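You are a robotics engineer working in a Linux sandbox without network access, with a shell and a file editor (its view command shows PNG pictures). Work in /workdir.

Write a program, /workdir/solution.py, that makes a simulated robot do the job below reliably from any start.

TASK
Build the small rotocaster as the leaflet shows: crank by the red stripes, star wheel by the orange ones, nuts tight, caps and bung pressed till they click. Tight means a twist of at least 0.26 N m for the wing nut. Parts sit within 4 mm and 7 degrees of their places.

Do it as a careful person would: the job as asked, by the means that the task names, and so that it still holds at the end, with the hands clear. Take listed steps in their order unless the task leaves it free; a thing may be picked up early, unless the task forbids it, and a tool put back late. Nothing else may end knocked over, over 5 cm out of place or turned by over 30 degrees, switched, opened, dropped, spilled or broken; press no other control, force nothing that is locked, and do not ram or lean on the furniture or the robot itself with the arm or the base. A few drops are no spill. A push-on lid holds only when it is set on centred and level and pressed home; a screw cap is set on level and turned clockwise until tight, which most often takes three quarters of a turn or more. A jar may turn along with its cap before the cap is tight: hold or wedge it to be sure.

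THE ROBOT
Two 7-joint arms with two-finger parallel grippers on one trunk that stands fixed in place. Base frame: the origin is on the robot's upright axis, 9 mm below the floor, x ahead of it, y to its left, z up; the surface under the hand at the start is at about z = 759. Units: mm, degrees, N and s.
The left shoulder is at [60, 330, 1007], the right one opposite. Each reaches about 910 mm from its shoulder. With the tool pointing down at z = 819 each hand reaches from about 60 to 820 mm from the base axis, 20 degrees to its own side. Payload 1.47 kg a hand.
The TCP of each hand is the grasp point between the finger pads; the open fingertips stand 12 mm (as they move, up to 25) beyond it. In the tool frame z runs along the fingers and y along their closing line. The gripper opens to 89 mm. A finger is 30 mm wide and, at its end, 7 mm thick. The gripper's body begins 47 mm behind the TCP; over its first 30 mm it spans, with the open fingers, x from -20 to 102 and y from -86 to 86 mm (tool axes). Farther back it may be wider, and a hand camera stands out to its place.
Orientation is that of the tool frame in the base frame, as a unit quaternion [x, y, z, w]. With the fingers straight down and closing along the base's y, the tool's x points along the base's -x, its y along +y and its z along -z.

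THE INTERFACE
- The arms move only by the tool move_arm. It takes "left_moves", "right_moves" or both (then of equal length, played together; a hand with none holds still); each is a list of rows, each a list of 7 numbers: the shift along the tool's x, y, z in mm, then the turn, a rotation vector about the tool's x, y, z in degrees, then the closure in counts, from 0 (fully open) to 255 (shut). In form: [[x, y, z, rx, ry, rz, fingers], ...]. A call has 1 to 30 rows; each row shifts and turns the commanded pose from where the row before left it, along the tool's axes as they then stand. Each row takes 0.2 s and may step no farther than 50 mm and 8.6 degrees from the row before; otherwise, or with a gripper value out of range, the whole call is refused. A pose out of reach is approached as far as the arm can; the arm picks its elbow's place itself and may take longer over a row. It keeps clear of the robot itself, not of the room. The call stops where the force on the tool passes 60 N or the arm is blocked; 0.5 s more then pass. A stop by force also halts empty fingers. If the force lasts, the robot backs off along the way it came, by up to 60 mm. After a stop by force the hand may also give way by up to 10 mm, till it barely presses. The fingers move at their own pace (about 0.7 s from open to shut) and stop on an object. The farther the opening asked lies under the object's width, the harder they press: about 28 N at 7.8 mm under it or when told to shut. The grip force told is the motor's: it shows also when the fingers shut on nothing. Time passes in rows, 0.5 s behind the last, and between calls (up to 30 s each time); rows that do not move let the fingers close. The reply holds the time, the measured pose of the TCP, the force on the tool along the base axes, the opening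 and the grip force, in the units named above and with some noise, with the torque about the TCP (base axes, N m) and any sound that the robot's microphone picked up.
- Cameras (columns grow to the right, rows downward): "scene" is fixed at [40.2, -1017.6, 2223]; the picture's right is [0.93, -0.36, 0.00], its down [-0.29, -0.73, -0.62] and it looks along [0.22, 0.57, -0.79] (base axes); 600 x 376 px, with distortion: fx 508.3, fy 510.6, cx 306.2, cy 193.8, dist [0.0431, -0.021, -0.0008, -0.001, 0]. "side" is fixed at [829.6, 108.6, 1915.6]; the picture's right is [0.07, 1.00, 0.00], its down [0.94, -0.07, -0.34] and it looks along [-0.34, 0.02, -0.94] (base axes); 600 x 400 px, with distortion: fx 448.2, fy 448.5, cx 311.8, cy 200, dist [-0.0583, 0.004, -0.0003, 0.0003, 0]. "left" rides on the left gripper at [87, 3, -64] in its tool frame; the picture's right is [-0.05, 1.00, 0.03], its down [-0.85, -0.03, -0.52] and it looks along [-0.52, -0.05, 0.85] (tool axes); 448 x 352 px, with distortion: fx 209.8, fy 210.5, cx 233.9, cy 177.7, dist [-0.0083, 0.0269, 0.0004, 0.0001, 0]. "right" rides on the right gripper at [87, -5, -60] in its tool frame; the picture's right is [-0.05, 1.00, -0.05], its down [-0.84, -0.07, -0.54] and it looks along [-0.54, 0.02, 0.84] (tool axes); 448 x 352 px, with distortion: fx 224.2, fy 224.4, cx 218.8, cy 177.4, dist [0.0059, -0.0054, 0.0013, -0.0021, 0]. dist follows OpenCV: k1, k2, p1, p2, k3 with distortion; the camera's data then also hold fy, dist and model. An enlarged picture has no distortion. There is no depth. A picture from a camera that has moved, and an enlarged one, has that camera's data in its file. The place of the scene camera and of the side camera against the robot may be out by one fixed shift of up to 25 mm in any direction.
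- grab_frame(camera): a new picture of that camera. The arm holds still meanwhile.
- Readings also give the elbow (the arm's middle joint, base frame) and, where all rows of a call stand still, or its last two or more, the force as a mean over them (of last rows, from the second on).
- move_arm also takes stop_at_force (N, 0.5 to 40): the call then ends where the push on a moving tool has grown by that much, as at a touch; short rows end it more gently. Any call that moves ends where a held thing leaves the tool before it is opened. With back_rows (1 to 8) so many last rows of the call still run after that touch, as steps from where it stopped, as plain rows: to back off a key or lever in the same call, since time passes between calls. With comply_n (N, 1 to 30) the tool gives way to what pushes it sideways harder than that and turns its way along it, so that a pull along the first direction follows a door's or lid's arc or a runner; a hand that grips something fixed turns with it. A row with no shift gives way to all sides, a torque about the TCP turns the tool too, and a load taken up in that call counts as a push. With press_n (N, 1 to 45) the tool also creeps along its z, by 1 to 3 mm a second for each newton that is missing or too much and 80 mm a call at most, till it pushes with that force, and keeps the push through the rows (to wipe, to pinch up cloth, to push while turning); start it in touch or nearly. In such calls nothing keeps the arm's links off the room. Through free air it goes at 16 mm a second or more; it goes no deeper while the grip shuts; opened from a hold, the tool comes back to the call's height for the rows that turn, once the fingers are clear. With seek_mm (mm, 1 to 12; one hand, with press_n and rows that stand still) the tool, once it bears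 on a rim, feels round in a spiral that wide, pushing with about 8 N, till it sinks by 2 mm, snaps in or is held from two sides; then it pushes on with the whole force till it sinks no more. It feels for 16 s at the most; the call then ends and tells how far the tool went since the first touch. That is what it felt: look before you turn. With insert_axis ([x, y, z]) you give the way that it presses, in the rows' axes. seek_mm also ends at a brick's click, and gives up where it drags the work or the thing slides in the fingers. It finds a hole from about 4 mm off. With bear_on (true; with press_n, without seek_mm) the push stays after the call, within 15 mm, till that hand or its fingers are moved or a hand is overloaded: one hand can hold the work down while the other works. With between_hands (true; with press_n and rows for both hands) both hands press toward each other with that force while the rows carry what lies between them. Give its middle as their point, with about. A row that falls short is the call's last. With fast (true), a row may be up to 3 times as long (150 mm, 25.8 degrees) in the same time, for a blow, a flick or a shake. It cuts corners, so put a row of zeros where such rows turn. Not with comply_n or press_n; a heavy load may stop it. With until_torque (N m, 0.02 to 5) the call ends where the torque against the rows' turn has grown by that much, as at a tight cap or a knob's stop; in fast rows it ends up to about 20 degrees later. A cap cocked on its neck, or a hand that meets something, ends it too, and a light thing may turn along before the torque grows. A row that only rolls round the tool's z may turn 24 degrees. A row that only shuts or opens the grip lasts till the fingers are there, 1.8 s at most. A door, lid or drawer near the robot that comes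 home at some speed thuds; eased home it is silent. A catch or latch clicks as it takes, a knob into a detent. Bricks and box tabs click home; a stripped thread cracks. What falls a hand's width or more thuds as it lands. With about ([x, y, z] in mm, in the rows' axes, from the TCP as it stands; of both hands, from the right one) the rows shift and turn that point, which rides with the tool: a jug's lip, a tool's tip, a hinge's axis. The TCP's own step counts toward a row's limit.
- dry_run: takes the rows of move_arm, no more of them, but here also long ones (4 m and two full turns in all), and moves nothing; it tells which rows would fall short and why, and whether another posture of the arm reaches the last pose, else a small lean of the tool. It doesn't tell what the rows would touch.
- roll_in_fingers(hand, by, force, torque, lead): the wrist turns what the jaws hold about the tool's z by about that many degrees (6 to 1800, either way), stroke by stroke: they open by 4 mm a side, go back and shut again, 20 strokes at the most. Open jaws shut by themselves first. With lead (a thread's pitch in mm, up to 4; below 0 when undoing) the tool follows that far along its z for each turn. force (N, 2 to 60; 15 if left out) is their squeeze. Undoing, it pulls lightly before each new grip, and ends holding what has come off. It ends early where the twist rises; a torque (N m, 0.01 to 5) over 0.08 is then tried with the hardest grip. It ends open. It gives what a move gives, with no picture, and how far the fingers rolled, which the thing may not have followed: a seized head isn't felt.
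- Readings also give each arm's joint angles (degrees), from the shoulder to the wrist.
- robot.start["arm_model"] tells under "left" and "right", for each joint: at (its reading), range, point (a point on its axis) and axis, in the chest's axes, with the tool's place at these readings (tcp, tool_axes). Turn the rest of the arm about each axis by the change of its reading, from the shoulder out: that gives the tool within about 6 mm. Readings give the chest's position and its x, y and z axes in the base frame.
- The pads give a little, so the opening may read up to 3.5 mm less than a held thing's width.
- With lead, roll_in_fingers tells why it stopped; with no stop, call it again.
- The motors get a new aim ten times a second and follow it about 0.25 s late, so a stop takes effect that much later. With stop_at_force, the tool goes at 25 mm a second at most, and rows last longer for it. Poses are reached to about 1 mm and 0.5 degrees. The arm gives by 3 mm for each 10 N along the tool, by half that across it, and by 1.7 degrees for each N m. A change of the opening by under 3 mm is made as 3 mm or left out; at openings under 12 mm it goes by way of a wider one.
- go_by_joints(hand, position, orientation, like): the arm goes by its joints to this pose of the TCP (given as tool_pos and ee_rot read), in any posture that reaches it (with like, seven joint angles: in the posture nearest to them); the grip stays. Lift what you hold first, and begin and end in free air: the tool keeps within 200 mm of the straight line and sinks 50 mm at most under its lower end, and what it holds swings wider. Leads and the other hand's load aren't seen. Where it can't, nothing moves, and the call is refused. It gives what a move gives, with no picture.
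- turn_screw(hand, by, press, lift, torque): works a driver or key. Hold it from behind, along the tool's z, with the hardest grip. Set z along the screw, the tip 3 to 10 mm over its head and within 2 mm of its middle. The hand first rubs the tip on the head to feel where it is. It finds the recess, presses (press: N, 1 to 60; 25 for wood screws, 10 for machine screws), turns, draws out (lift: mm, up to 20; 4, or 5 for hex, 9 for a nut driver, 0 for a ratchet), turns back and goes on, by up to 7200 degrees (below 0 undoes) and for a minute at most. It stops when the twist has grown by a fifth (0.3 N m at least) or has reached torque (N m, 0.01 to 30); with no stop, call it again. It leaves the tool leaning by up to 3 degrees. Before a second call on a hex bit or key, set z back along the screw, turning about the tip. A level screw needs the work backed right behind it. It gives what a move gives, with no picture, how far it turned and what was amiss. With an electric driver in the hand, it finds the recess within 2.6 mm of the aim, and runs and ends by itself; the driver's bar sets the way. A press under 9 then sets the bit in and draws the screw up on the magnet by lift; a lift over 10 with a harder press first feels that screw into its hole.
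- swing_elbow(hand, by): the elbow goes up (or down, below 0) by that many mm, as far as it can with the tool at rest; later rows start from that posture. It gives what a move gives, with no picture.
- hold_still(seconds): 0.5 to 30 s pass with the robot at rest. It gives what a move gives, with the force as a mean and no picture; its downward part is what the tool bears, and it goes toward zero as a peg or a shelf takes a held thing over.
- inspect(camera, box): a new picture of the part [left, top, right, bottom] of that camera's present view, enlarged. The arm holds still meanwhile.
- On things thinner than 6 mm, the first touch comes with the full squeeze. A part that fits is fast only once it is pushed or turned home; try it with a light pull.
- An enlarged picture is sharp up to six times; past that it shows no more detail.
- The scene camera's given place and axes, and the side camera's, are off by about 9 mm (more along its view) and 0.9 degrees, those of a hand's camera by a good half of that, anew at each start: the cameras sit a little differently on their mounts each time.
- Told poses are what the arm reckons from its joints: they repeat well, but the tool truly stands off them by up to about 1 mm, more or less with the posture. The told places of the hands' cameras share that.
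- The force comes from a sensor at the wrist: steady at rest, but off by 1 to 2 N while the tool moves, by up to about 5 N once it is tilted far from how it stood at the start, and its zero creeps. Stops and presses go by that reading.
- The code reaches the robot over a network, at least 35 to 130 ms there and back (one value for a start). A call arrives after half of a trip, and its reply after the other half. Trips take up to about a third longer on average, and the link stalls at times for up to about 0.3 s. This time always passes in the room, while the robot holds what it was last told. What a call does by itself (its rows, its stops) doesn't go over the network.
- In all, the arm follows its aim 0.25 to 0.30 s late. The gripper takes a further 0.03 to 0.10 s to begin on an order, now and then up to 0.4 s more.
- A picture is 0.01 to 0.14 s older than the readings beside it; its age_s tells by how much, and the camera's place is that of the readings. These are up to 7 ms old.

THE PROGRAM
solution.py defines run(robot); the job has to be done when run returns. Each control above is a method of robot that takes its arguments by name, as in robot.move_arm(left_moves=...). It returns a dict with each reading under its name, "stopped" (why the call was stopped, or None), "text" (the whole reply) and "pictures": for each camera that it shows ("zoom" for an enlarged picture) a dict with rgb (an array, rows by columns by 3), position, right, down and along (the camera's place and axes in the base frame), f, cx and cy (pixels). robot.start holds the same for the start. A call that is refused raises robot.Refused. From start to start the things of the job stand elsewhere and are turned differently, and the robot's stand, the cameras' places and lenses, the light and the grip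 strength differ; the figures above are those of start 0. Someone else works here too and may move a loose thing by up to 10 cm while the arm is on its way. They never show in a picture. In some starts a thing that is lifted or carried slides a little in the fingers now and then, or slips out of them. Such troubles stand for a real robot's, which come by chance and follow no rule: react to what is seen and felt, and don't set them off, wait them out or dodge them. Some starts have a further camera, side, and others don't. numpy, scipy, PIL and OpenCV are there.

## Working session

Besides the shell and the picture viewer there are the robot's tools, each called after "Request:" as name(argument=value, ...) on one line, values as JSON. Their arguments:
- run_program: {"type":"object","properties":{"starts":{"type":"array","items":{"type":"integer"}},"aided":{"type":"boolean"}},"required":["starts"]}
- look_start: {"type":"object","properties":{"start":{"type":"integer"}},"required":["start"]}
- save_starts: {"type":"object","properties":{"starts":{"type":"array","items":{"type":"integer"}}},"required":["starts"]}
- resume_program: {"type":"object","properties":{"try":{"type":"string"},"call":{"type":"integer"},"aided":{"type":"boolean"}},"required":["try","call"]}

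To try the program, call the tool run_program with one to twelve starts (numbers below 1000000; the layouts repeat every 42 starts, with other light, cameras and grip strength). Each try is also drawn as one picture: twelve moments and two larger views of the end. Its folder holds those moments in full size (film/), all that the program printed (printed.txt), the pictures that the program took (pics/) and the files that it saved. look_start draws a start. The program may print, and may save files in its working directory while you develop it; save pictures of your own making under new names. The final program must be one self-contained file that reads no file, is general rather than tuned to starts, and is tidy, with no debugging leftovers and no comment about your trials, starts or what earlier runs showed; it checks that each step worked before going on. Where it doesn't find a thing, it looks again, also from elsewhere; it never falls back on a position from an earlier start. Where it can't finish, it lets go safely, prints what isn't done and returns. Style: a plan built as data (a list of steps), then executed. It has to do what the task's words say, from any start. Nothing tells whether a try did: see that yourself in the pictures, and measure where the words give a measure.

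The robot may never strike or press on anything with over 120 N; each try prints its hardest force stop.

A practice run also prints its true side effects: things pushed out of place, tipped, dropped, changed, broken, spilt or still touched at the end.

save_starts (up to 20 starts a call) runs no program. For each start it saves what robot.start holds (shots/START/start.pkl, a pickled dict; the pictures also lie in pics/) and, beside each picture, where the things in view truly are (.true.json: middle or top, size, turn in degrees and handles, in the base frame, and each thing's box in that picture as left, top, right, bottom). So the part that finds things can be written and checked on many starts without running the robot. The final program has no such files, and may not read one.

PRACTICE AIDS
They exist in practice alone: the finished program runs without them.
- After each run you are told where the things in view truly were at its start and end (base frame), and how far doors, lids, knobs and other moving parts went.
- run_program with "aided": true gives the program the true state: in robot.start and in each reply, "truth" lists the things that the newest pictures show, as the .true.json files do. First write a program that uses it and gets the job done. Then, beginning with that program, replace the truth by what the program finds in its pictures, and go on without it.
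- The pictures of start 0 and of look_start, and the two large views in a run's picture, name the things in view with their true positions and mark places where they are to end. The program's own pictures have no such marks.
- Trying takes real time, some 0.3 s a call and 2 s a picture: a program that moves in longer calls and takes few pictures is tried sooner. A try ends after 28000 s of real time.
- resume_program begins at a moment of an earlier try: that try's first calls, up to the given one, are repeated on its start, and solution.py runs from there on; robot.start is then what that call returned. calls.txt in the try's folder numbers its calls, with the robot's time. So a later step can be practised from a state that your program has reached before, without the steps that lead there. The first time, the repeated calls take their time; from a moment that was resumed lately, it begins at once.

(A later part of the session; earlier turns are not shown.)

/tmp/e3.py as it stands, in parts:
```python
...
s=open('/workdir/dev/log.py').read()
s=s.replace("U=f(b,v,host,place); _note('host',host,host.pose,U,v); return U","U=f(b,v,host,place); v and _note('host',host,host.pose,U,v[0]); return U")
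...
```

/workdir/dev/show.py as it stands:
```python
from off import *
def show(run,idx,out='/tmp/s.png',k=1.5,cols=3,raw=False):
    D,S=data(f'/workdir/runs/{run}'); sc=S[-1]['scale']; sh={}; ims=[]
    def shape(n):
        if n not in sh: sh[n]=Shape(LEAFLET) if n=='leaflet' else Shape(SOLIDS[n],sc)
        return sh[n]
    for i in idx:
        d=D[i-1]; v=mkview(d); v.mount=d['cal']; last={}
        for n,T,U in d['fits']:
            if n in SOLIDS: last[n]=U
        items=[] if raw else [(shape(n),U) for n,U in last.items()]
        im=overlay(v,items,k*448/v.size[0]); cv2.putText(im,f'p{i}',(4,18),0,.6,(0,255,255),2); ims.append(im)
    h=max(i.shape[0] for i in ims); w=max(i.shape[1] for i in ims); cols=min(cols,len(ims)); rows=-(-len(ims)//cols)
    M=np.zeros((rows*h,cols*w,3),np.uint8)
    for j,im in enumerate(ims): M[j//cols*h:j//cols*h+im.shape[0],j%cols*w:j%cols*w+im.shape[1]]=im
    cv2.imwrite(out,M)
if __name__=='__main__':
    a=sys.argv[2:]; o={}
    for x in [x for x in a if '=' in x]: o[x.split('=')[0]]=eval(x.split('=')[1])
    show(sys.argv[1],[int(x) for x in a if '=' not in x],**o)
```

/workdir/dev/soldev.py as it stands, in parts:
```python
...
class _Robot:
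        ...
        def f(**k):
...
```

```bash
cd /workdir && cat show.py | head -30; python3 show.py 047_start34 009_left 012_left 014_left 017_left 019_left 024_right 027_right 029_right 032_right 034_right 037_zoom 039_zoom 041_zoom 044_zoom k=1 cols=4; for f in 037 039 041 044; do cat runs/047_start34/pics/${f}_zoom.json; echo; done; ls dev; cat dev/log.py
```

```text
{"position": [572.7, -61.6, 855.2], "right": [-0.9671, 0.2415, 0.0795], "down": [0.2509, 0.8558, 0.4524], "along": [0.0412, 0.4574, -0.8883], "f": 217.4, "cx": 227.7, "cy": 181.5, "age_s": 0.106}
{"position": [664.6, -113.5, 798.4], "right": [-0.8251, -0.5597, 0.0778], "down": [-0.2288, 0.4568, 0.8597], "along": [-0.5166, 0.6915, -0.5049], "f": 217.4, "cx": 227.7, "cy": 181.5, "age_s": 0.098}
{"position": [623.1, -36.3, 867.5], "right": [-0.2382, -0.9651, -0.109], "down": [-0.941, 0.2014, 0.2722], "along": [-0.2407, 0.1674, -0.9561], "f": 217.4, "cx": 228.6, "cy": 180.5, "age_s": 0.104}
{"position": [555.0, -14.1, 895.3], "right": [0.4687, -0.8826, 0.0366], "down": [-0.8361, -0.4567, -0.3039], "along": [0.2849, 0.1118, -0.952], "f": 219.0, "cx": 230.3, "cy": 178.5, "age_s": 0.083}
build.py
cal.py
cal2.py
cal3.py
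cols.py
cr.py
dimfit.py
dims.py
drag.py
drag2.py
drift.py
drop.py
e.py
ed.py
ex.py
expo.py
fa.py
fit_board.py
fit_parts.py
fuzz.py
hands.py
hands2.py
hstat.py
jo.py
layouts.pkl
leaf.png
lg.sh
lib0.py
log.py
meet.py
mer.py
mont.py
mount0.pkl
nh.py
nuts.sh
off.py
ortho.py
pl.py
plan_all.py
plan_odd.py
rd.py
reach.py
resid.py
shorts.py
show.py
sitecheck.py
sol.py
soldev.py
solold.py
stat.py
surv.py
sv.py
t.py
t1.py
t114.py
t2.py
t3.py
t30.py
t31.py
t4.py
t_.py
t_survey.py
tint.py
tmp.py
tmp2.py
tx.py
wings.py
x1.py
x2.py
x3.py
import pickle,time as _t,traceback as _tb,os as _os,re as _re,builtins as _bi
_T0=_t.time(); _V=[]; _S=[]; _N=[0]
def _log(*a):
    with open('log.txt','a') as f: _bi.print(f'[{_t.time()-_T0:.0f}s c{_N[0]} p{len(_V)}]',*[round(float(x),2) if isinstance(x,(float,np.floating)) else x for x in a],file=f)
def print(*a): _log('PRINT',*a); _bi.print(f'c{_N[0]}',*a)
np.set_printoptions(precision=2,suppress=True,linewidth=200)
class _Robot:
    def __init__(s,r,start): s.r=r; s.start=start; s.Refused=r.Refused
    def __getattr__(s,n):
        def f(**k):
            if _os.path.exists('/workdir/STOP') or _t.time()-_T0>_LIMIT: raise RuntimeError('stopped')
            try: o=getattr(s.r,n)(**k)
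            except s.Refused as e: _log(' REFUSED',n,str(e)[:200]); raise
            _N[0]+=1
            with open('texts.txt','a') as g: _bi.print(_N[0],n,{a:b for a,b in k.items() if 'moves' not in a},'\n',o['text'],file=g)
            if n in('grab_frame','inspect'): return o
            side=k.get('hand') or ('left' if 'left_moves' in k else 'right')
            known=('left_','right_','chest','clock','text','pictures','stopped','left joints','right joints','truth','hardest','stops so')
            extra={a:str(v)[:170] for a,v in o.items() if not a.startswith(known)}
            opt={a:b for a,b in k.items() if 'moves' not in a and a not in('hand','insert_axis','position','like','orientation','about')}
            if o.get('stopped') or extra or 'press_n' in opt or 'until_torque' in opt or n!='move_arm':
                _log('  ',n[:4],side[0],opt,'->',(o.get('stopped') or '')[:110],extra or '',np.array(o[side+'_tool_pos']),'F',np.array(o[side+'_contact_force']),'M',np.array(o[side+'_moment']),'g',o[side+'_finger_gap'])
            return o
        return f
def _keep(rgb):
    with open('rgb.bin','ab') as f:
        data=cv2.imencode('.png',rgb.round().clip(0,255).astype(np.uint8))[1].tobytes(); at=f.tell(); f.write(data); return at,len(data)
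_pic=Arm.picture
def _picture(self,window=None):
    v=_pic(self,window); v.number=len(_V)
    _V.append(dict(name='wide' if window is None else 'zoom',side=self.side,K=v.K,rgb=_keep(v.rgb),carrier=v.carrier,told=v.told,jacobian=v.jacobian,mount=self.told_mount,cal=self.mount,gap=self.gap,things=[(t.name,t.pose) for t in _B[0].things],hold=self.hold if self.load else None,fits=[]))
    return v
Arm.picture=_picture
def _note(tag,thing,T,U,view):
    d=_V[view.number]; d['fits'].append((thing.name,T,U)); p=carry(T,thing.shape.middle); R=view.carrier[:3,:3]
    _log('   '+tag,thing.name,((carry(U@inverse(T),p)-p)@R).round(1),(rotvec(U@inverse(T))@R).round(1),'sup',support(thing.shape,U,[view],_B[0].screens(thing)))
def _wrap(name):
    def deco(g):
        f=globals()[name]; globals()[name]=lambda *a,**k: g(f,*a,**k)
    return deco
_look=Arm.look; _L=[None]
def _look2(self,*a): _L[0]=_look(self,*a); return _L[0]
Arm.look=_look2
@_wrap('sight')
def _(f,b,arm,t,*a):
    r=f(b,arm,t,*a); _note('sight',t,t.pose,r[0],_L[0]); return r
@_wrap('fit_in_hand')
def _(f,b,arm,v,*a):
    T=v.carrier@arm.hold
    try: return f(b,arm,v,*a)
    finally: _note('hand',arm.load,T,v.carrier@arm.hold,v)
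@_wrap('host_in')
def _(f,b,v,host,place):
    U=f(b,v,host,place); v and _note('host',host,host.pose,U,v[0]); return U
@_wrap('feel_in')
def _(f,*a):
    r=f(*a); _log('  SHORT',r); return r
@_wrap('twist')
def _(f,b,nut,by,pace,**k):
    r=f(b,nut,by,pace,**k); a=b.active; _log(' TWIST',by,pace,k,r,'h',nut_height(nut),'yaw',heading(a.tool[:3,0]),a.twist,a.gap); return r
@_wrap('take')
def _(f,b,t,p):
    _log(' take',t.name,p.arm.side,p.cost,[int(round(angle((T@inverse(p.hold))[:3,2],-Z))) for T in(p.start,p.goal)],'w',p.width,t.middle.round()); return f(b,t,p)
@_wrap('set_down')
def _(f,b,arm,T): _log(' set_down',T[:3,3].round()); return f(b,arm,T)
@_wrap('examine')
def _(f,b,t,*a):
    T=t.pose; r=f(b,t,*a); _log(' examine',t.name,r,t.middle.round(1),t.pose[2,:3])
    for d in _V[-3:]: d['fits'].append((t.name,T,t.pose))
    return r
@_wrap('candidates')
def _(f,b,n,v,thorough=False):
    th=thorough; r=f(b,n,v,th)
    if th or _S: _log(' cand',n,th,*[(round(float(s),2),T[:3,3].round().astype(int).tolist()) for s,T in r[:4]])
    return r
@_wrap('seen_in_place')
def _(f,b,step,views,proud):
    t=b.placed[step.label]; T=t.pose
    r=f(b,step,views,proud)
    for v in views: _V[v.number]['fits'].append((t.name,T,t.pose))
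    _log('  CHECK',len(views),bool(r),_M[0].round(1)); return r
@_wrap('find_wings')
def _(f,b,nut,v):
    h=heading(nut.pose[:3,0]); f(b,nut,v); _log('  WINGS',wrap(2*(heading(nut.pose[:3,0])-h))/2)
@_wrap('move_aside')
def _(f,b,t): _log('  ASIDE',t.name); f(b,t)
@_wrap('sweep')
def _(f,arm): _log('  SWEEP'); f(arm)
_M=[0]
@_wrap('offset_from_place')
def _(f,*a): _M[0]=f(*a); return _M[0]
@_wrap('carry_out')
def _(f,b,step,*later):
    if step is b.latest: return f(b,step)
    i=_CO[0]; _CO[0]+=1
    if RESUME and i<_AT[0]: return True
    if step.label==UNTIL: raise RuntimeError('until')
    _AT[0]=i; _state(b,step.label); return f(b,step,*later)
@_wrap('put_in')
def _(f,b,step):
    f(b,step); _state(b)
@_wrap('draw_out')
def _(f,arm,*a):
    f(arm,*a); _log('  DRAW fast',arm.load.fast)
@_wrap('take_bearings')
def _(f,b,k):
    r=f(b,k); _log('  BEARINGS',bool(r),b.scale,b.placed['board'].pose[:3,3] if b.placed else '',*[twist_between(a.told_mount,a.mount).round(1) for a in b.arms],*[a.joint_errors for a in b.arms]); return r
@_wrap('recover')
def _(f,b):
    f(b); _state(b)
@_wrap('survey')
def _(f,b):
    if not RESUME: f(b); _log('surveyed',b.scale,b.table,missing(b))
@_wrap('read_leaflet')
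def _(f,b):
    if not RESUME:
        b.caps=f(b); _log('leaflet',b.caps)
        leaf=b.named('leaflet')[0]; v=b.active.look(leaf.corners[:8],1.05); _V[-1]['name']='leaflet'
    return b.caps
@_wrap('blue_spread')
def _(f,*a):
    r=f(*a); _log(' blue',r); return r
_B=[None]; _AT=[0]; _CO=[0]
class _P(pickle.Pickler):
    def persistent_id(s,o):
        if isinstance(o,_Robot): return 'robot'
        if isinstance(o,Shape): return 'shape'
        if isinstance(o,View): return 'view'
        if isinstance(o,type) and o.__name__ in('Bench','Arm','Thing','Step'): return o.__name__
class _U(pickle.Unpickler):
    def persistent_load(s,i): return globals().get(i) if i[0].isupper() else None
def _state(b,label=''):
    import io,zlib; f=io.BytesIO(); sh,b.shapes=b.shapes,{}; _P(f).dump(b); b.shapes=sh
    _S.append(dict(label=label,step=_AT[0],bench=zlib.compress(f.getvalue(),1),scale=b.scale,table=b.table,call=_N[0],pic=len(_V)))
    _log('== STATE',label) if label else _log('  (state)')
def _thaw(s,fresh):
    import io,zlib; b=_U(io.BytesIO(zlib.decompress(s['bench']))).load()
    b.__dict__={**fresh.__dict__,**b.__dict__}
    for t in b.things:
        t.shape=b.shape(t.name); t.__dict__={**Thing(t.name,t.shape,t.pose).__dict__,**t.__dict__}
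    for a,o in zip(b.arms,fresh.arms): a.robot,a.lens=o.robot,o.lens; a.__dict__={**o.__dict__,**a.__dict__}
    return b
_run=run; _init=Bench.__init__
def _init2(self,robot):
    _init(self,robot); _B[0]=self
    if RESUME:
        s=[s for s in pickle.load(open(f'/workdir/runs/{RESUME[0]}/states.pkl','rb')) if s['call']==RESUME[1]][-1]
        self.__dict__=_thaw(s,self).__dict__; _N[0]=s['call']; _AT[0]=s['step']
Bench.__init__=_init2
RESUME=UNTIL=None; _LIMIT=3000
def run(robot):
    start=pickle.load(open(f'/workdir/runs/{RESUME[0]}/start.pkl','rb')) if RESUME else robot.start
    pickle.dump(dict(start),open('start.pkl','wb'))
    try: _run(_Robot(robot,start))
    except Exception: _log(_tb.format_exc()); print(_tb.format_exc()[-120:])
    finally:
        _state(_B[0],'end'); pickle.dump((_V,_S),open('data.pkl','wb')); pickle.dump(_S,open('states.pkl','wb')); print('real',round(_t.time()-_T0),'cpu',round(_t.process_time()),'pics',len(_V))cat: show.py: No such file or directory
python3.13: can't open file '/workdir/show.py': [Errno 2] No such file or directory
```

```bash
cd /workdir && cat src/e_bench.py
```

```text
# ---------------------------------------------------------------------------
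# The bench: what stands on it, and how to get about without touching it
# ---------------------------------------------------------------------------

CELL, CORNER, CELLS = 5, np.array([-100, -1000]), (280, 400)
USUAL_TABLE = 750
FOREARM = 110  # the room that the forearm needs round its axis
SLIDE = 30  # how far a load may slide down in the fingers unnoticed


def cells(points):
    return tuple(np.clip((points[:, :2] - CORNER) / CELL + 0.5, 0, np.array(CELLS) - 1).astype(int).T)


def cell_points(z):
    return np.dstack([*(np.indices(CELLS) * CELL + CORNER[:, None, None]), np.full(CELLS, z)])


@functools.lru_cache(maxsize=None)
def hand_points(gap):
    """Points at most 45 mm apart throughout the hand."""
    return np.vstack([list(itertools.product(*[np.linspace(a, b, int((b - a) / 45) + 2) for a, b in extents.T]))
                      for extents in hand_boxes(gap)])


class Thing:
    def __init__(self, name, shape, T):
        self.name, self.shape, self.pose = name, shape, T
        self.astray = False  # it has left its pose, and must be searched for
        self.examined = False  # its pose was worked out from several sides
        self.fast = False  # it was heard or felt to be fast in its place
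        self.host, self.place = None, None  # what it is built onto, and where it belongs within that

    @property
    def middle(self):
        return carry(self.pose, self.shape.middle)

    @property
    def corners(self):
        return carry(self.pose, self.shape.vertices)


def footprint(thing, margin=0):
    """The cells under a thing's corners, as pixels of a map."""
    return np.array(cells(thing.corners + margin * unit((thing.corners - thing.middle) * [1, 1, 0]))[::-1]).T


class Obstacles:
    """The table, the robot's trunk and some things, as they stand at one moment."""

    def __init__(self, things, table):
        self.things, self.table = things, table
        self.points = np.vstack([np.zeros((1, 3))] + [carry(thing.pose, thing.shape.skin) for thing in things])

    def heights(self):
        heights = np.full(CELLS, self.table + (0 if self.things else 200), np.float32)
        heights[cell_points(0)[..., 0] < 110] = 1080
        np.maximum.at(heights, cells(self.points), self.points[:, 2])
        return cv2.dilate(heights, cv2.getStructuringElement(cv2.MORPH_ELLIPSE, (13, 13)))

    def clearance(self, T, gap):
        """How far the hand at T keeps from everything, up to 12 mm."""
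        boxes = hand_boxes(gap)
        corners = carry(T, box_corners(boxes))
        room = min(corners[:, 2].min() - self.table, 12)
        if room > 0:
            near = ((self.points > corners.min(0) - room) & (self.points < corners.max(0) + room)).all(1)
            room = min(room, box_distance(boxes, carry(inverse(T), self.points[near])))
        for thing in self.things:
            near = np.linalg.norm(corners - thing.middle, axis=1) < thing.shape.radius + room
            if room > 0 and near.any():
                room = min(room, thing.shape.outside(carry(inverse(thing.pose), corners[near])))
        return room

    def under_forearm(self, arm, T):
        """How far the things beneath stand up into the forearm's way, with the tool at T."""
        apart = self.points[self.points[:, 2] > self.table + 40][::3, None] - arm.forearm(T)
        chords = FOREARM ** 2 - (apart[..., :2] ** 2).sum(-1)
        return (apart[..., 2][chords > 0] + np.sqrt(chords[chords > 0])).max(initial=0)

    def rise(self, arm, T, points):
        """How far the tool must rise from T for these points of its frame, and the forearm, to pass over everything."""
        points = carry(T, points)
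        return max((self.heights[cells(points)] - points[:, 2]).max() + 22, self.under_forearm(arm, T))


class Bench:
    def __init__(self, robot):
        self.arms = [Arm(robot, side) for side in ("left", "right")]
        self.active, self.doubted, self.shapes = None, False, {}
        self.venture, self.mishaps = [], []  # the tool pose now aimed at, and those at which something went wrong
        self.latest = None  # the step that was done last
        self.letdowns = []  # the points at which a part seemed to lie, but didn't
        self.forget()

    def forget(self):
        """Drops all that was learnt from pictures."""
        self.things, self.placed, self.scale, self.leaflet_size = [], {}, 1.0, 1.0
        self.table, self.bare = USUAL_TABLE, np.zeros(CELLS, np.float32)
        for arm in self.arms:
            arm.adopt(arm.told_mount, np.zeros(7))

    def shape(self, name):
        scale = self.leaflet_size if name == "leaflet" else self.scale
        if (name, scale) not in self.shapes:
            self.shapes[name, scale] = Shape(SOLIDS[name], scale)
        return self.shapes[name, scale]

    def sized(self, T):
        """A pose within the nominal kit, for the kit at hand."""
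        return pose(T[:3, 3] * self.scale, T[:3, :3])

    def add(self, name, T):
        self.things.append(Thing(name, self.shape(name), T))
        return self.things[-1]

    def named(self, name):
        return [thing for thing in self.present() if thing.name == name]

    def present(self, *left_out):
        return [thing for thing in self.things if thing not in left_out and not thing.astray]

    def loose(self):
        """The parts that aren't built in."""
        return [thing for thing in self.present() if thing.name in KINDS and not thing.host]

    def screens(self, *left_out):
        return [(thing.shape, thing.pose) for thing in self.present(*left_out)]

    def obstacles(self, *left_out):
        return Obstacles(self.present(*left_out), self.table)

    def table_outline(self):
        bare = cv2.erode(np.uint8(self.bare > 0.5), np.ones((3, 3))) > 0
        return cv2.convexHull(np.float32(cell_points(0)[bare][:, :2]))

    def shun_venture(self):
        """Makes the tool pose last aimed at less likely to be chosen again."""
        self.mishaps, self.venture = self.mishaps + self.venture, []

    def shift(self, thing, T):
        """Notes that a thing, with all that is built on it, is at T."""
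        for rider in self.things:
            if rider.host is thing:
                self.shift(rider, T @ inverse(thing.pose) @ rider.pose)
        thing.pose = pose(T[:3, 3], turn(rotvec(T)))

    def unbuild(self, thing):
        """Notes that a thing is no part of the build."""
        thing.host, self.placed = None, {label: part for label, part in self.placed.items() if part is not thing}

    def bulk(self, arm, slide=0):
        """Points throughout the hand and its load, in the tool frame."""
        points = [hand_points(0), hand_points(int(max(arm.gap, arm.wanted_gap)))]
        if arm.load:
            load = carry(arm.hold, arm.load.shape.skin[::3])
            points += [load, load + Z * slide, load - arm.aim[2, :3] * slide]
        return np.vstack(points)

    def over(self, arm, T, least, slide=0):
        """T, raised by at least so much, and till the hand and its load are above everything."""
        return arm.within_reach(
            shifted(T, Z * max(self.obstacles(arm.load).rise(arm, T, self.bulk(arm, slide)), least)))

    def route(self, arm, T, obstacles):
        """Poses that lead over everything on the way from where the hand is, and down to T."""
        path, points = arm.way_to(T), self.bulk(arm, SLIDE)
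        lifts = np.array([max(obstacles.rise(arm, P, points) + 15, 0) for P in path])
        lifts = np.minimum(np.maximum.accumulate(lifts), np.maximum.accumulate(lifts[::-1])[::-1])
        path = [arm.within_reach(shifted(P, Z * lift)) for P, lift in zip(path, lifts)]
        return [shifted(P, Z * max(obstacles.rise(arm, P, points), 0)) for P in path] + [T]

    def swing(self, arm, T, obstacles):
        """Goes to T by the joints, if their plain way there is short and clear; True if it did."""
        if arm.posture(T) is None:
            return False
        tools, points = np.array(arm.way_to(T)), self.bulk(arm, SLIDE)
        track, line = tools[:, :3, 3], np.linspace(arm.aim[:3, 3], T[:3, 3], len(tools))
        return (np.linalg.norm(track - line, axis=1).max() < 170 and track[:, 2].min() > line[:, 2].min() - 35
                and all(obstacles.rise(arm, P, points) < 10 for P in tools) and arm.rejoin(T))

    def travel(self, arm, T):
        """Takes the hand to T, a pose with free air above it, once the other arm is out of the way.

        Long stretches are gone by the joints, which keeps the elbow up.
        """
        if self.active not in (None, arm):
            self.park(self.active)
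        self.active, obstacles, raised = arm, self.obstacles(arm.load), self.over(arm, arm.aim, 0, SLIDE)
        if np.linalg.norm((raised - arm.aim)[:3, 3]) > 5 or not arm.load and abs(arm.gap - arm.wanted_gap) > 5:
            arm.move(raised)
        path = self.route(arm, T, obstacles)
        while path:
            gone = next((n for n in range(len(path), 4, -1) if self.swing(arm, path[n - 1], obstacles)), 0)
            if not gone and not arm.move(*path[:5]) and len(path) <= 5:
                raise Trouble(f"the {arm.side} arm was held up on its way")
            del path[:gone or 5]

    def park(self, arm):
        self.travel(arm, arm.parking)
        self.active = None
```

```bash
cd /workdir && cat dev/mont.py | head -20; cat dev/sv.py dev/surv.py | head -60; python3 - <<'E'
import cv2,numpy as np,glob
fs=sorted(glob.glob('runs/047_start34/pics/*.png'))[4:]
ims=[cv2.putText(cv2.resize(cv2.imread(f),(380,298)),f.split('/')[-1],(5,15),0,.5,(0,255,255)) for f in fs]
while len(ims)%5: ims.append(ims[0]*0)
cv2.imwrite('/tmp/s.png',np.vstack([np.hstack(ims[i:i+5]) for i in range(0,len(ims),5)]))
E
```

```text
import sys,cv2,numpy as np
def mont(ims,cols,scale=1.0):
    ims=[cv2.resize(i,None,fx=scale,fy=scale,interpolation=cv2.INTER_CUBIC if scale>1 else cv2.INTER_AREA) if scale!=1 else i for i in ims]
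    h=max(i.shape[0] for i in ims);w=max(i.shape[1] for i in ims)
    rows=(len(ims)+cols-1)//cols
    o=np.zeros((rows*h,cols*w,3),np.uint8)
    for k,i in enumerate(ims):
        if i.ndim==2: i=np.dstack([i]*3)
        o[k//cols*h:k//cols*h+i.shape[0],k%cols*w:k%cols*w+i.shape[1]]=i
    return o
if __name__=='__main__':
    out,cols,scale=sys.argv[1],int(sys.argv[2]),float(sys.argv[3])
    ims=[]
    for f in sys.argv[4:]:
        i=cv2.imread(f)
        cv2.putText(i,f.split('/')[-1][:-4] if 'shots' not in f else f.split('/')[1],(2,12),0,0.45,(0,255,255),1)
        ims.append(i)
    cv2.imwrite(out,mont(ims,cols,scale))
from off import *
for a in sys.argv[1:]:
    r,k=map(int,a.split(':')); b,V=load(r,k,0); views=[v for v in V[:24] if v.name=='wide']; t=time.time()
    b.things[:]=[x for x in b.things if x.name in('board',)]; b.bare*=0; find_leaflet(b,views); find_rack(b,views); o=[]
    for n in KINDS:
        acc=[];rej=0
        for s,T in candidates(b,n,views,False):
            if s>CREDIBLE and is_new(b,n,T): b.add(n,T); acc.append(round(100*s))
            elif all(np.linalg.norm(carry(T,b.shape(n).middle)-x.middle)>25 for x in b.named(n)) and round(100*s)>rej: rej=round(100*s); rp=T[:2,3].round()
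        if n=='wing nut' or not acc or min(acc)<50 or rej>min(acc)-20: o.append(f'{n[:4]}{acc}{rej or ""}'.replace(' ',''))
    print(a,round(time.time()-t),missing(b),*o,*[t.middle[:2].round() for t in b.named('wing nut')],rp)
from off import *
import multiprocessing as mp, sol
def one(r):
    run,k=int(r.split('/')[-1][:3]),int(r.split('start')[1])
    b,V=load(run,k,'peg'); old=list(b.things); vs=V[:10]
    for v in vs: v.carrier=nudged(v.told,v.jacobian@v.arm.joint_errors)
    b.things=[t for t in old if t.name in('board','leaflet')]
    sc={}; f=sol.candidates
    def g(b,n,v,th=False):
        r=f(b,n,v,th); sc[n]=r; return r
    sol.candidates=g; sol.find_parts(b,vs,KINDS); sol.candidates=f
    bad=[t.name for t in old if not any(u.name==t.name and np.linalg.norm(u.middle-t.middle)<4 for u in b.things)]
    e,_=load(run,k); looks=[]
    for n in('crank','star wheel'):
        if n in e.placed:
            t=e.placed[n]; ex=[]
            def travel(arm,T): arm.T=T
            e.travel=travel
            for a in e.arms:
                def look(points,margin,a=a):
                    v=View(dict(f=215,cx=224,cy=176,rgb=np.ones((352,448,3))),a.T,a.mount); v.fingers=Arm.fingers(NS(gap=0)); return v
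                a.look=look
            looks.append([round(float(exposure(v,t.shape,t.pose,e.screens(t))),1) for v in sol.look_round(e,t)])
    print(run,k,'peg %.2f bung %.2f'%(sc['peg'][0][0],sc['bung'][0][0]),bad,looks,flush=True)
if __name__=='__main__':
    mp.Pool(2).map(one,sorted(sum([glob.glob('/workdir/runs/'+a) for a in sys.argv[1:]],[])),1)
```

View /tmp/s.png

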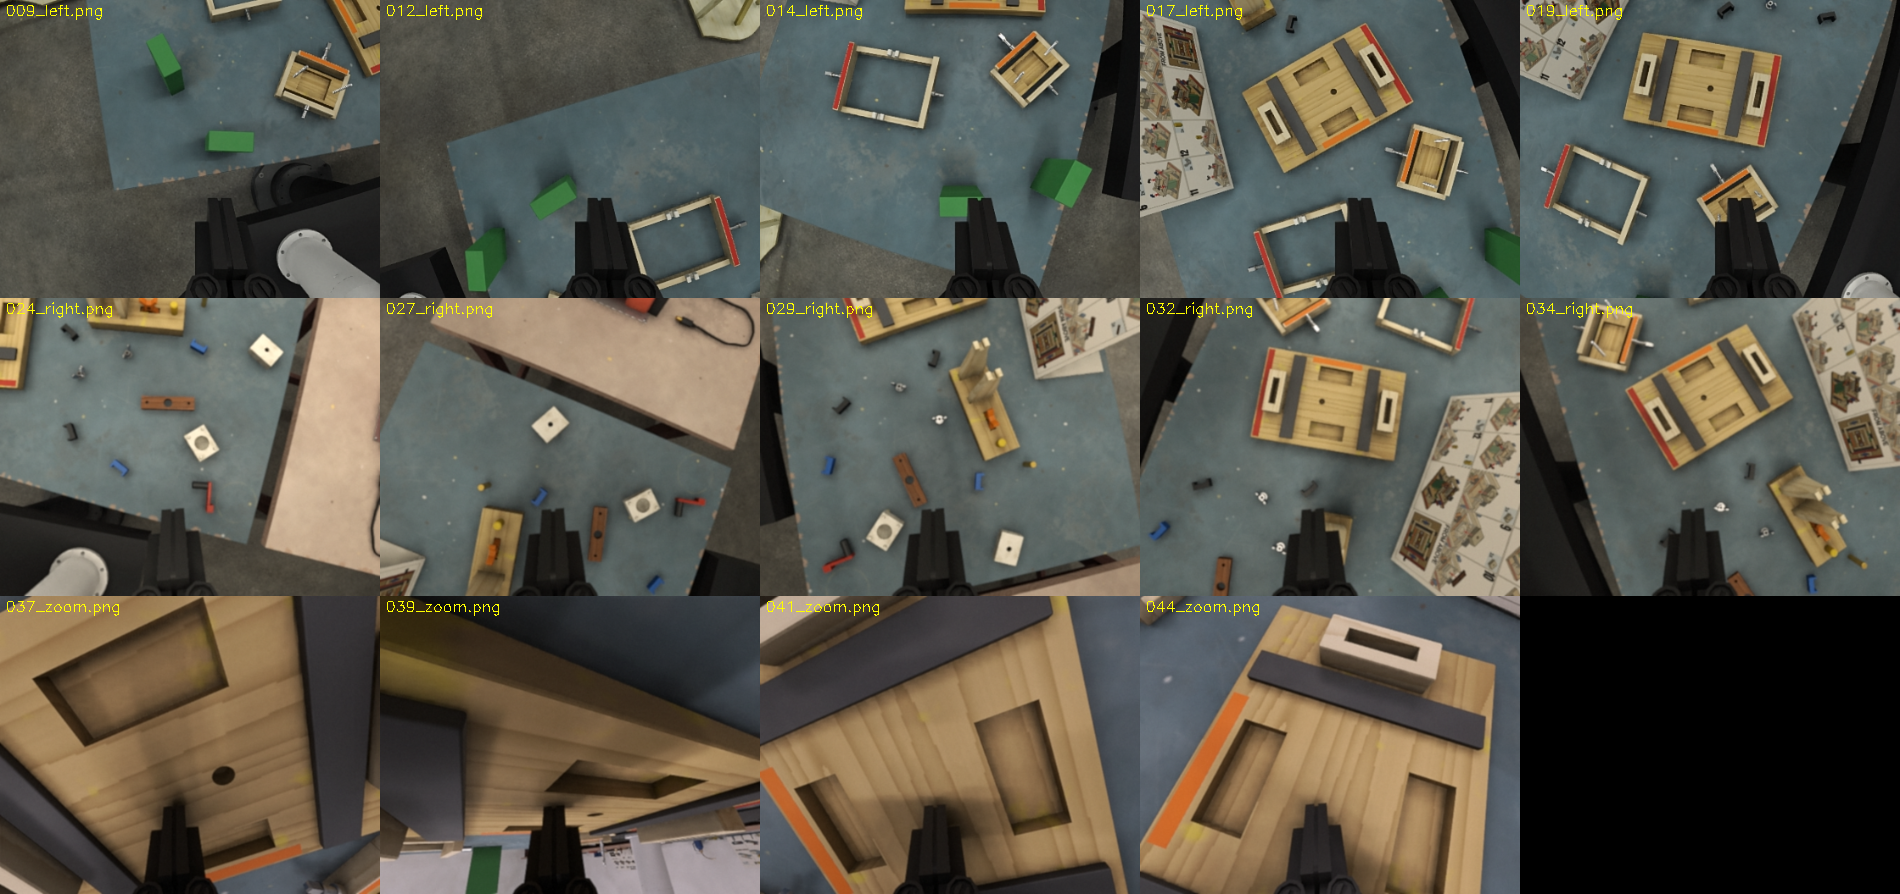

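```bash
cd /workdir && ls src && cat src/c_*.py
```

```text
a_geometry.py
b_parts.py
c_vision.py
cc_spotting.py
d_arm.py
e_bench.py
f_survey.py
g_planning.py
h_handling.py
hh_finishing.py
i_plan.py
# ---------------------------------------------------------------------------
# Pictures, and fitting shapes to their edges
# ---------------------------------------------------------------------------


class View:
    """A picture without distortion; its camera sits at `mount` on something at `carrier`."""

    def __init__(self, picture, carrier=np.eye(4), mount=None):
        self.K = np.array([[picture["f"], 0, picture["cx"] - 0.5],
                           [0, picture.get("fy", picture["f"]), picture["cy"] - 0.5], [0, 0, 1]])
        self.rgb = np.asarray(picture["rgb"]).astype(np.float32)
        if "dist" in picture:
            self.rgb = cv2.undistort(self.rgb, self.K, np.array(picture["dist"], float))
        self.size = np.array(self.rgb.shape[1::-1])
        self.carrier, self.outlines = carrier, {}
        self.arm = self.fingers = self.told = self.jacobian = None  # who took it, and how that arm stood
        self.mount = inverse(carrier) @ camera_pose(picture) if mount is None else mount
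        self.light = cv2.GaussianBlur((self.rgb + 10) ** 2, (0, 0), 0.7)

    @property
    def pose(self):
        return self.carrier @ self.mount

    @property
    def screens(self):
        return [(self.fingers, self.carrier)]

    @property
    def eye(self):
        return self.pose[:3, 3]

    def palette(self):
        return Palette(self)

    def project(self, points, camera=None):
        p = carry(inverse(self.pose if camera is None else camera), points) @ self.K.T
        return p[..., :2] / np.maximum(p[..., 2:], 1.0)

    def shows(self, pixels, margin=0):
        return ((pixels >= margin) & (pixels <= self.size - 1 - margin)).all(-1)

    def rays(self, pixels):
        pixels = np.asarray(pixels, float)
        flat = (pixels - self.K[:2, 2]) / np.diag(self.K)[:2]
        return np.concatenate([flat, np.ones_like(flat[..., :1])], -1) @ self.pose[:3, :3].T

    def on_level(self, pixels, z):
        rays = self.rays(pixels)
        return self.eye + rays * (z - self.eye[2]) / np.minimum(rays[..., 2:], -1e-3)

    def grain(self, point):
        """How many mm a pixel covers at this point."""
        return max((point - self.eye) @ self.pose[:3, 2], 40) / self.K[0, 0]


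def camera_pose(picture):
    axes = np.array([picture["right"], picture["down"], picture["along"]], float).T
    return pose(picture["position"], Rotation.from_matrix(axes).as_matrix())


def sample(image, pixels):
    pixels = np.asarray(pixels, np.float32)
    flat = pixels.reshape(len(pixels), -1, 2)
    values = cv2.remap(image, flat, None, cv2.INTER_LINEAR, borderMode=cv2.BORDER_REPLICATE)
    return values.reshape(pixels.shape[:-1] + image.shape[2:])


def unhidden(points, eye, screens):
    """Which points are in plain sight past the (shape, pose) pairs in screens."""
    free = np.ones(len(points), bool)
    for shape, T in screens:
        off_line = np.cross(carry(T, shape.middle) - eye, unit(points - eye))
        near = free & (np.linalg.norm(off_line, axis=1) < shape.radius)
        if near.any():
            back = inverse(T)
            free[near] = ~shape.hides(carry(back, points[near]), carry(back, eye))
    return free


def visible_edges(view, shape, T, screens=(), most=10000):
    """Edge points that the view should show: indices, pixels, outward normals, is on the outline."""
    eye = carry(inverse(T), view.eye)
    facing = np.einsum("nkj,nj->nk", shape.sides, unit(eye - shape.points))
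    outline = (facing.max(1) > 0) & (facing.min(1) <= 0)
    points = carry(T, shape.points)
    pixels = view.project(points)
    crease = ~shape.smooth & (facing.min(1) > 0.12)
    index = np.flatnonzero((outline | crease) & view.shows(pixels, 3))
    index = index[::len(index) // most + 1]
    lifted = carry(T, shape.points[index] + (BEVEL + 0.05) * shape.sides[index].sum(1))
    index = index[unhidden(lifted, view.eye, [(shape, T), *view.screens, *screens])]
    pixels = pixels[index]
    along = unit(view.project(carry(T, shape.points[index] + 0.1 * shape.tangents[index])) - pixels)
    normals = along[:, ::-1] * [1, -1]
    front = shape.sides[index, facing[index].argmax(1)]
    inward = np.cross(front, shape.tangents[index])
    inward *= -np.sign((inward * shape.sides[index].sum(1)).sum(1))[:, None]
    inside = view.project(carry(T, shape.points[index] + 0.1 * inward)) - pixels
    normals *= np.where((normals * inside).sum(1) > 0, -1, 1)[:, None]
    return index, pixels, normals, outline[index]


def edge_profiles(view, pixels, normals, steps):
    """How strong an edge lies at each inner step along the normals: in light, and in grey levels."""
    along = normals[:, None, None, ::-1] * [1, -1] * np.array([-2.5, -1, 1, 2.5])[:, None, None]
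    strips = sample(view.light, pixels[:, None, None] + along + normals[:, None, None] * steps[:, None])
    one, other = (strips[:, 0] + strips[:, 1]) / 2, (strips[:, 2] + strips[:, 3]) / 2
    agreement = np.einsum("nsc,nsc->ns", one[:, 2:] - one[:, :-2], other[:, 2:] - other[:, :-2])
    contrast = np.sqrt(np.maximum(agreement, 0))
    return contrast, contrast / (2 * np.sqrt((one + other)[:, 1:-1] @ np.full(3, 1 / 6)))


def find_edges(view, pixels, normals, reach):
    """For each pixel, how far along its normal the likeliest edge lies, and that edge's contrast."""
    if not len(pixels):
        return np.zeros((2, 0))
    steps = np.arange(-int(reach) - 2, int(reach) + 3)
    contrast, levels = edge_profiles(view, pixels, normals, steps)
    before, here, after = contrast[:, :-2], contrast[:, 1:-1], contrast[:, 2:]
    steps, levels = steps[2:-2], ((here >= before) & (here > after)) * levels[:, 1:-1]
    rows, best = np.arange(len(pixels)), (levels / (levels + 12) * np.exp(-(steps / reach) ** 2)).argmax(1)
    before, here, after = before[rows, best], here[rows, best], after[rows, best]
    fine = np.clip((after - before) / np.maximum(2 * (2 * here - before - after), 1e-6), -0.5, 0.5)
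    return steps[best] + fine, levels[rows, best]


def edge_motions(view, shape, T, frame, screens, most):
    """Visible edge pixels, their normals, and how far each moves per mm or degree that the frame moves."""
    index, pixels, normals, _ = visible_edges(view, shape, T, screens, most)
    points, axes = carry(T, shape.points[index]), frame[:3, :3].T[:, None]
    moves = np.concatenate([axes + 0 * points, np.radians(np.cross(axes, points - frame[:3, 3]))])
    return pixels, normals, ((view.project(points + moves * 1e-3) - pixels) * normals).sum(-1).T * 1e3


def rough_step(shape, T, views, frame, spread, screens, slack):
    """The move, in units of the spread, that brings the most edges onto edges up to `slack` mm away."""
    profiles, motions, half = [], [], 24
    for view in views:
        pixels, normals, motion = edge_motions(view, shape, T, frame, screens, 60 + 150 // len(views))
        if len(pixels):
            stride = max(slack / view.grain(carry(T, shape.middle)) / half, 0.6)
            levels = edge_profiles(view, pixels, normals, np.arange(-half - 1, half + 2) * stride)[1]
            profiles.append(levels / (levels + 12))
            motions.append(motion * spread / stride)
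    best, random = np.zeros((1, 6)), np.random.default_rng(0)
    for width, blur in ((1, 4), (0.5, 3), (0.3, 2), (0.17, 1), (0.1, 1), (0.05, 0)) if profiles else ():
        wide = cv2.blur(cv2.dilate(np.vstack(profiles), np.ones((1, blur | 1))), (2 * blur + 1, 1))
        trials = np.vstack([best, np.resize(best, (500, 6)) + random.normal(0, 0.6 * width, (500, 6))])
        at = np.clip(trials @ np.vstack(motions).T + half + 0.5, 0, 2 * half).astype(int)
        scores = wide[np.arange(len(wide)), at].mean(1) - 0.008 * (trials ** 2).sum(1)
        best = trials[np.argsort(-scores)[:15]]
    return best[0]


def fit(shape, T, views, spread, screens=(), slack=0.0, axes=np.eye(3), pivot=None):
    """The pose near T at which the shape's edges lie best on those in the pictures.

    spread tells how far it may be shifted along the axes and turned about them round the pivot;
    slack, in mm, how far to search for edges that may be more than a millimetre off.
    """
    frame = pose(carry(T, shape.middle) if pivot is None else pivot, axes)
    within, spread = inverse(frame) @ T, np.array(spread, float)
    views = [view for view in views if view.shows(view.project(carry(T, shape.skin))).any()]
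    x = rough_step(shape, T, views, frame, spread, screens, slack) if slack else np.zeros(6)
    for reach in (1.5 + slack / 10, 1 + slack / 30, 0.6, None):
        moved = frame @ nudged(np.eye(4), x * spread)
        T = moved @ within
        if reach is None or not views:
            return T
        rows = []
        for view in views:
            pixels, normals, motion = edge_motions(view, shape, T, moved, screens, 400)
            grain = view.grain(carry(T, shape.middle))
            noise, pixel_reach = np.hypot(0.35, 0.15 / grain), np.clip(reach / grain, 2, 20)
            offsets, contrast = find_edges(view, pixels, normals, pixel_reach)
            weights = np.clip((contrast - 2) / 10, 0, 1) * min(1, 40 / (len(pixels) + 1)) / noise ** 2
            rows.append(np.c_[motion * spread, offsets, weights, np.tile([2 * noise, pixel_reach], (len(pixels), 1))])
        J, (offsets, weights, finest, widest) = np.vstack(rows)[:, :6], np.vstack(rows)[:, 6:].T
        step = np.zeros(6)
        for k in range(1, 9):
            w = weights / (1 + ((J @ step - offsets) / np.maximum(finest, widest / k)) ** 2) ** 2
            step = np.linalg.solve(J.T @ (J * w[:, None]) + np.eye(6), J.T @ (w * offsets) - x)
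        x = x + step


def on_table(slack, turning=5):
    """The spread of a thing that may have been pushed about, but lies as it lay."""
    return [slack, slack, 0.001, 0.001, 0.001, turning]


def support(shape, T, views, screens=()):
    """The share of the shape's visible edges that the pictures do show; all directions count alike."""
    borne, total = 0.0, 3.0
    for view in views:
        _, pixels, normals, outline = visible_edges(view, shape, T, screens, 400)
        tolerance = np.hypot(0.9, 0.4 / view.grain(carry(T, shape.middle)))
        offsets, contrast = find_edges(view, pixels, normals, 2 * tolerance)
        crowding = ((normals @ normals.T) ** 4).mean(1) if len(pixels) else 1
        weights = np.where(outline, 0.5, 0.25) / np.maximum(crowding, 0.12)
        borne += weights @ (np.clip((contrast - 1) / 3, 0, 1) / (1 + (offsets / tolerance) ** 4))
        total += weights.sum()
    return borne / total
```

Request:
save_starts(starts=[34])

```text
shots/34: start.pkl, pics/000_scene.true.json, pics/000_right.true.json, pics/000_left.true.json, pics/000_side.true.json
```

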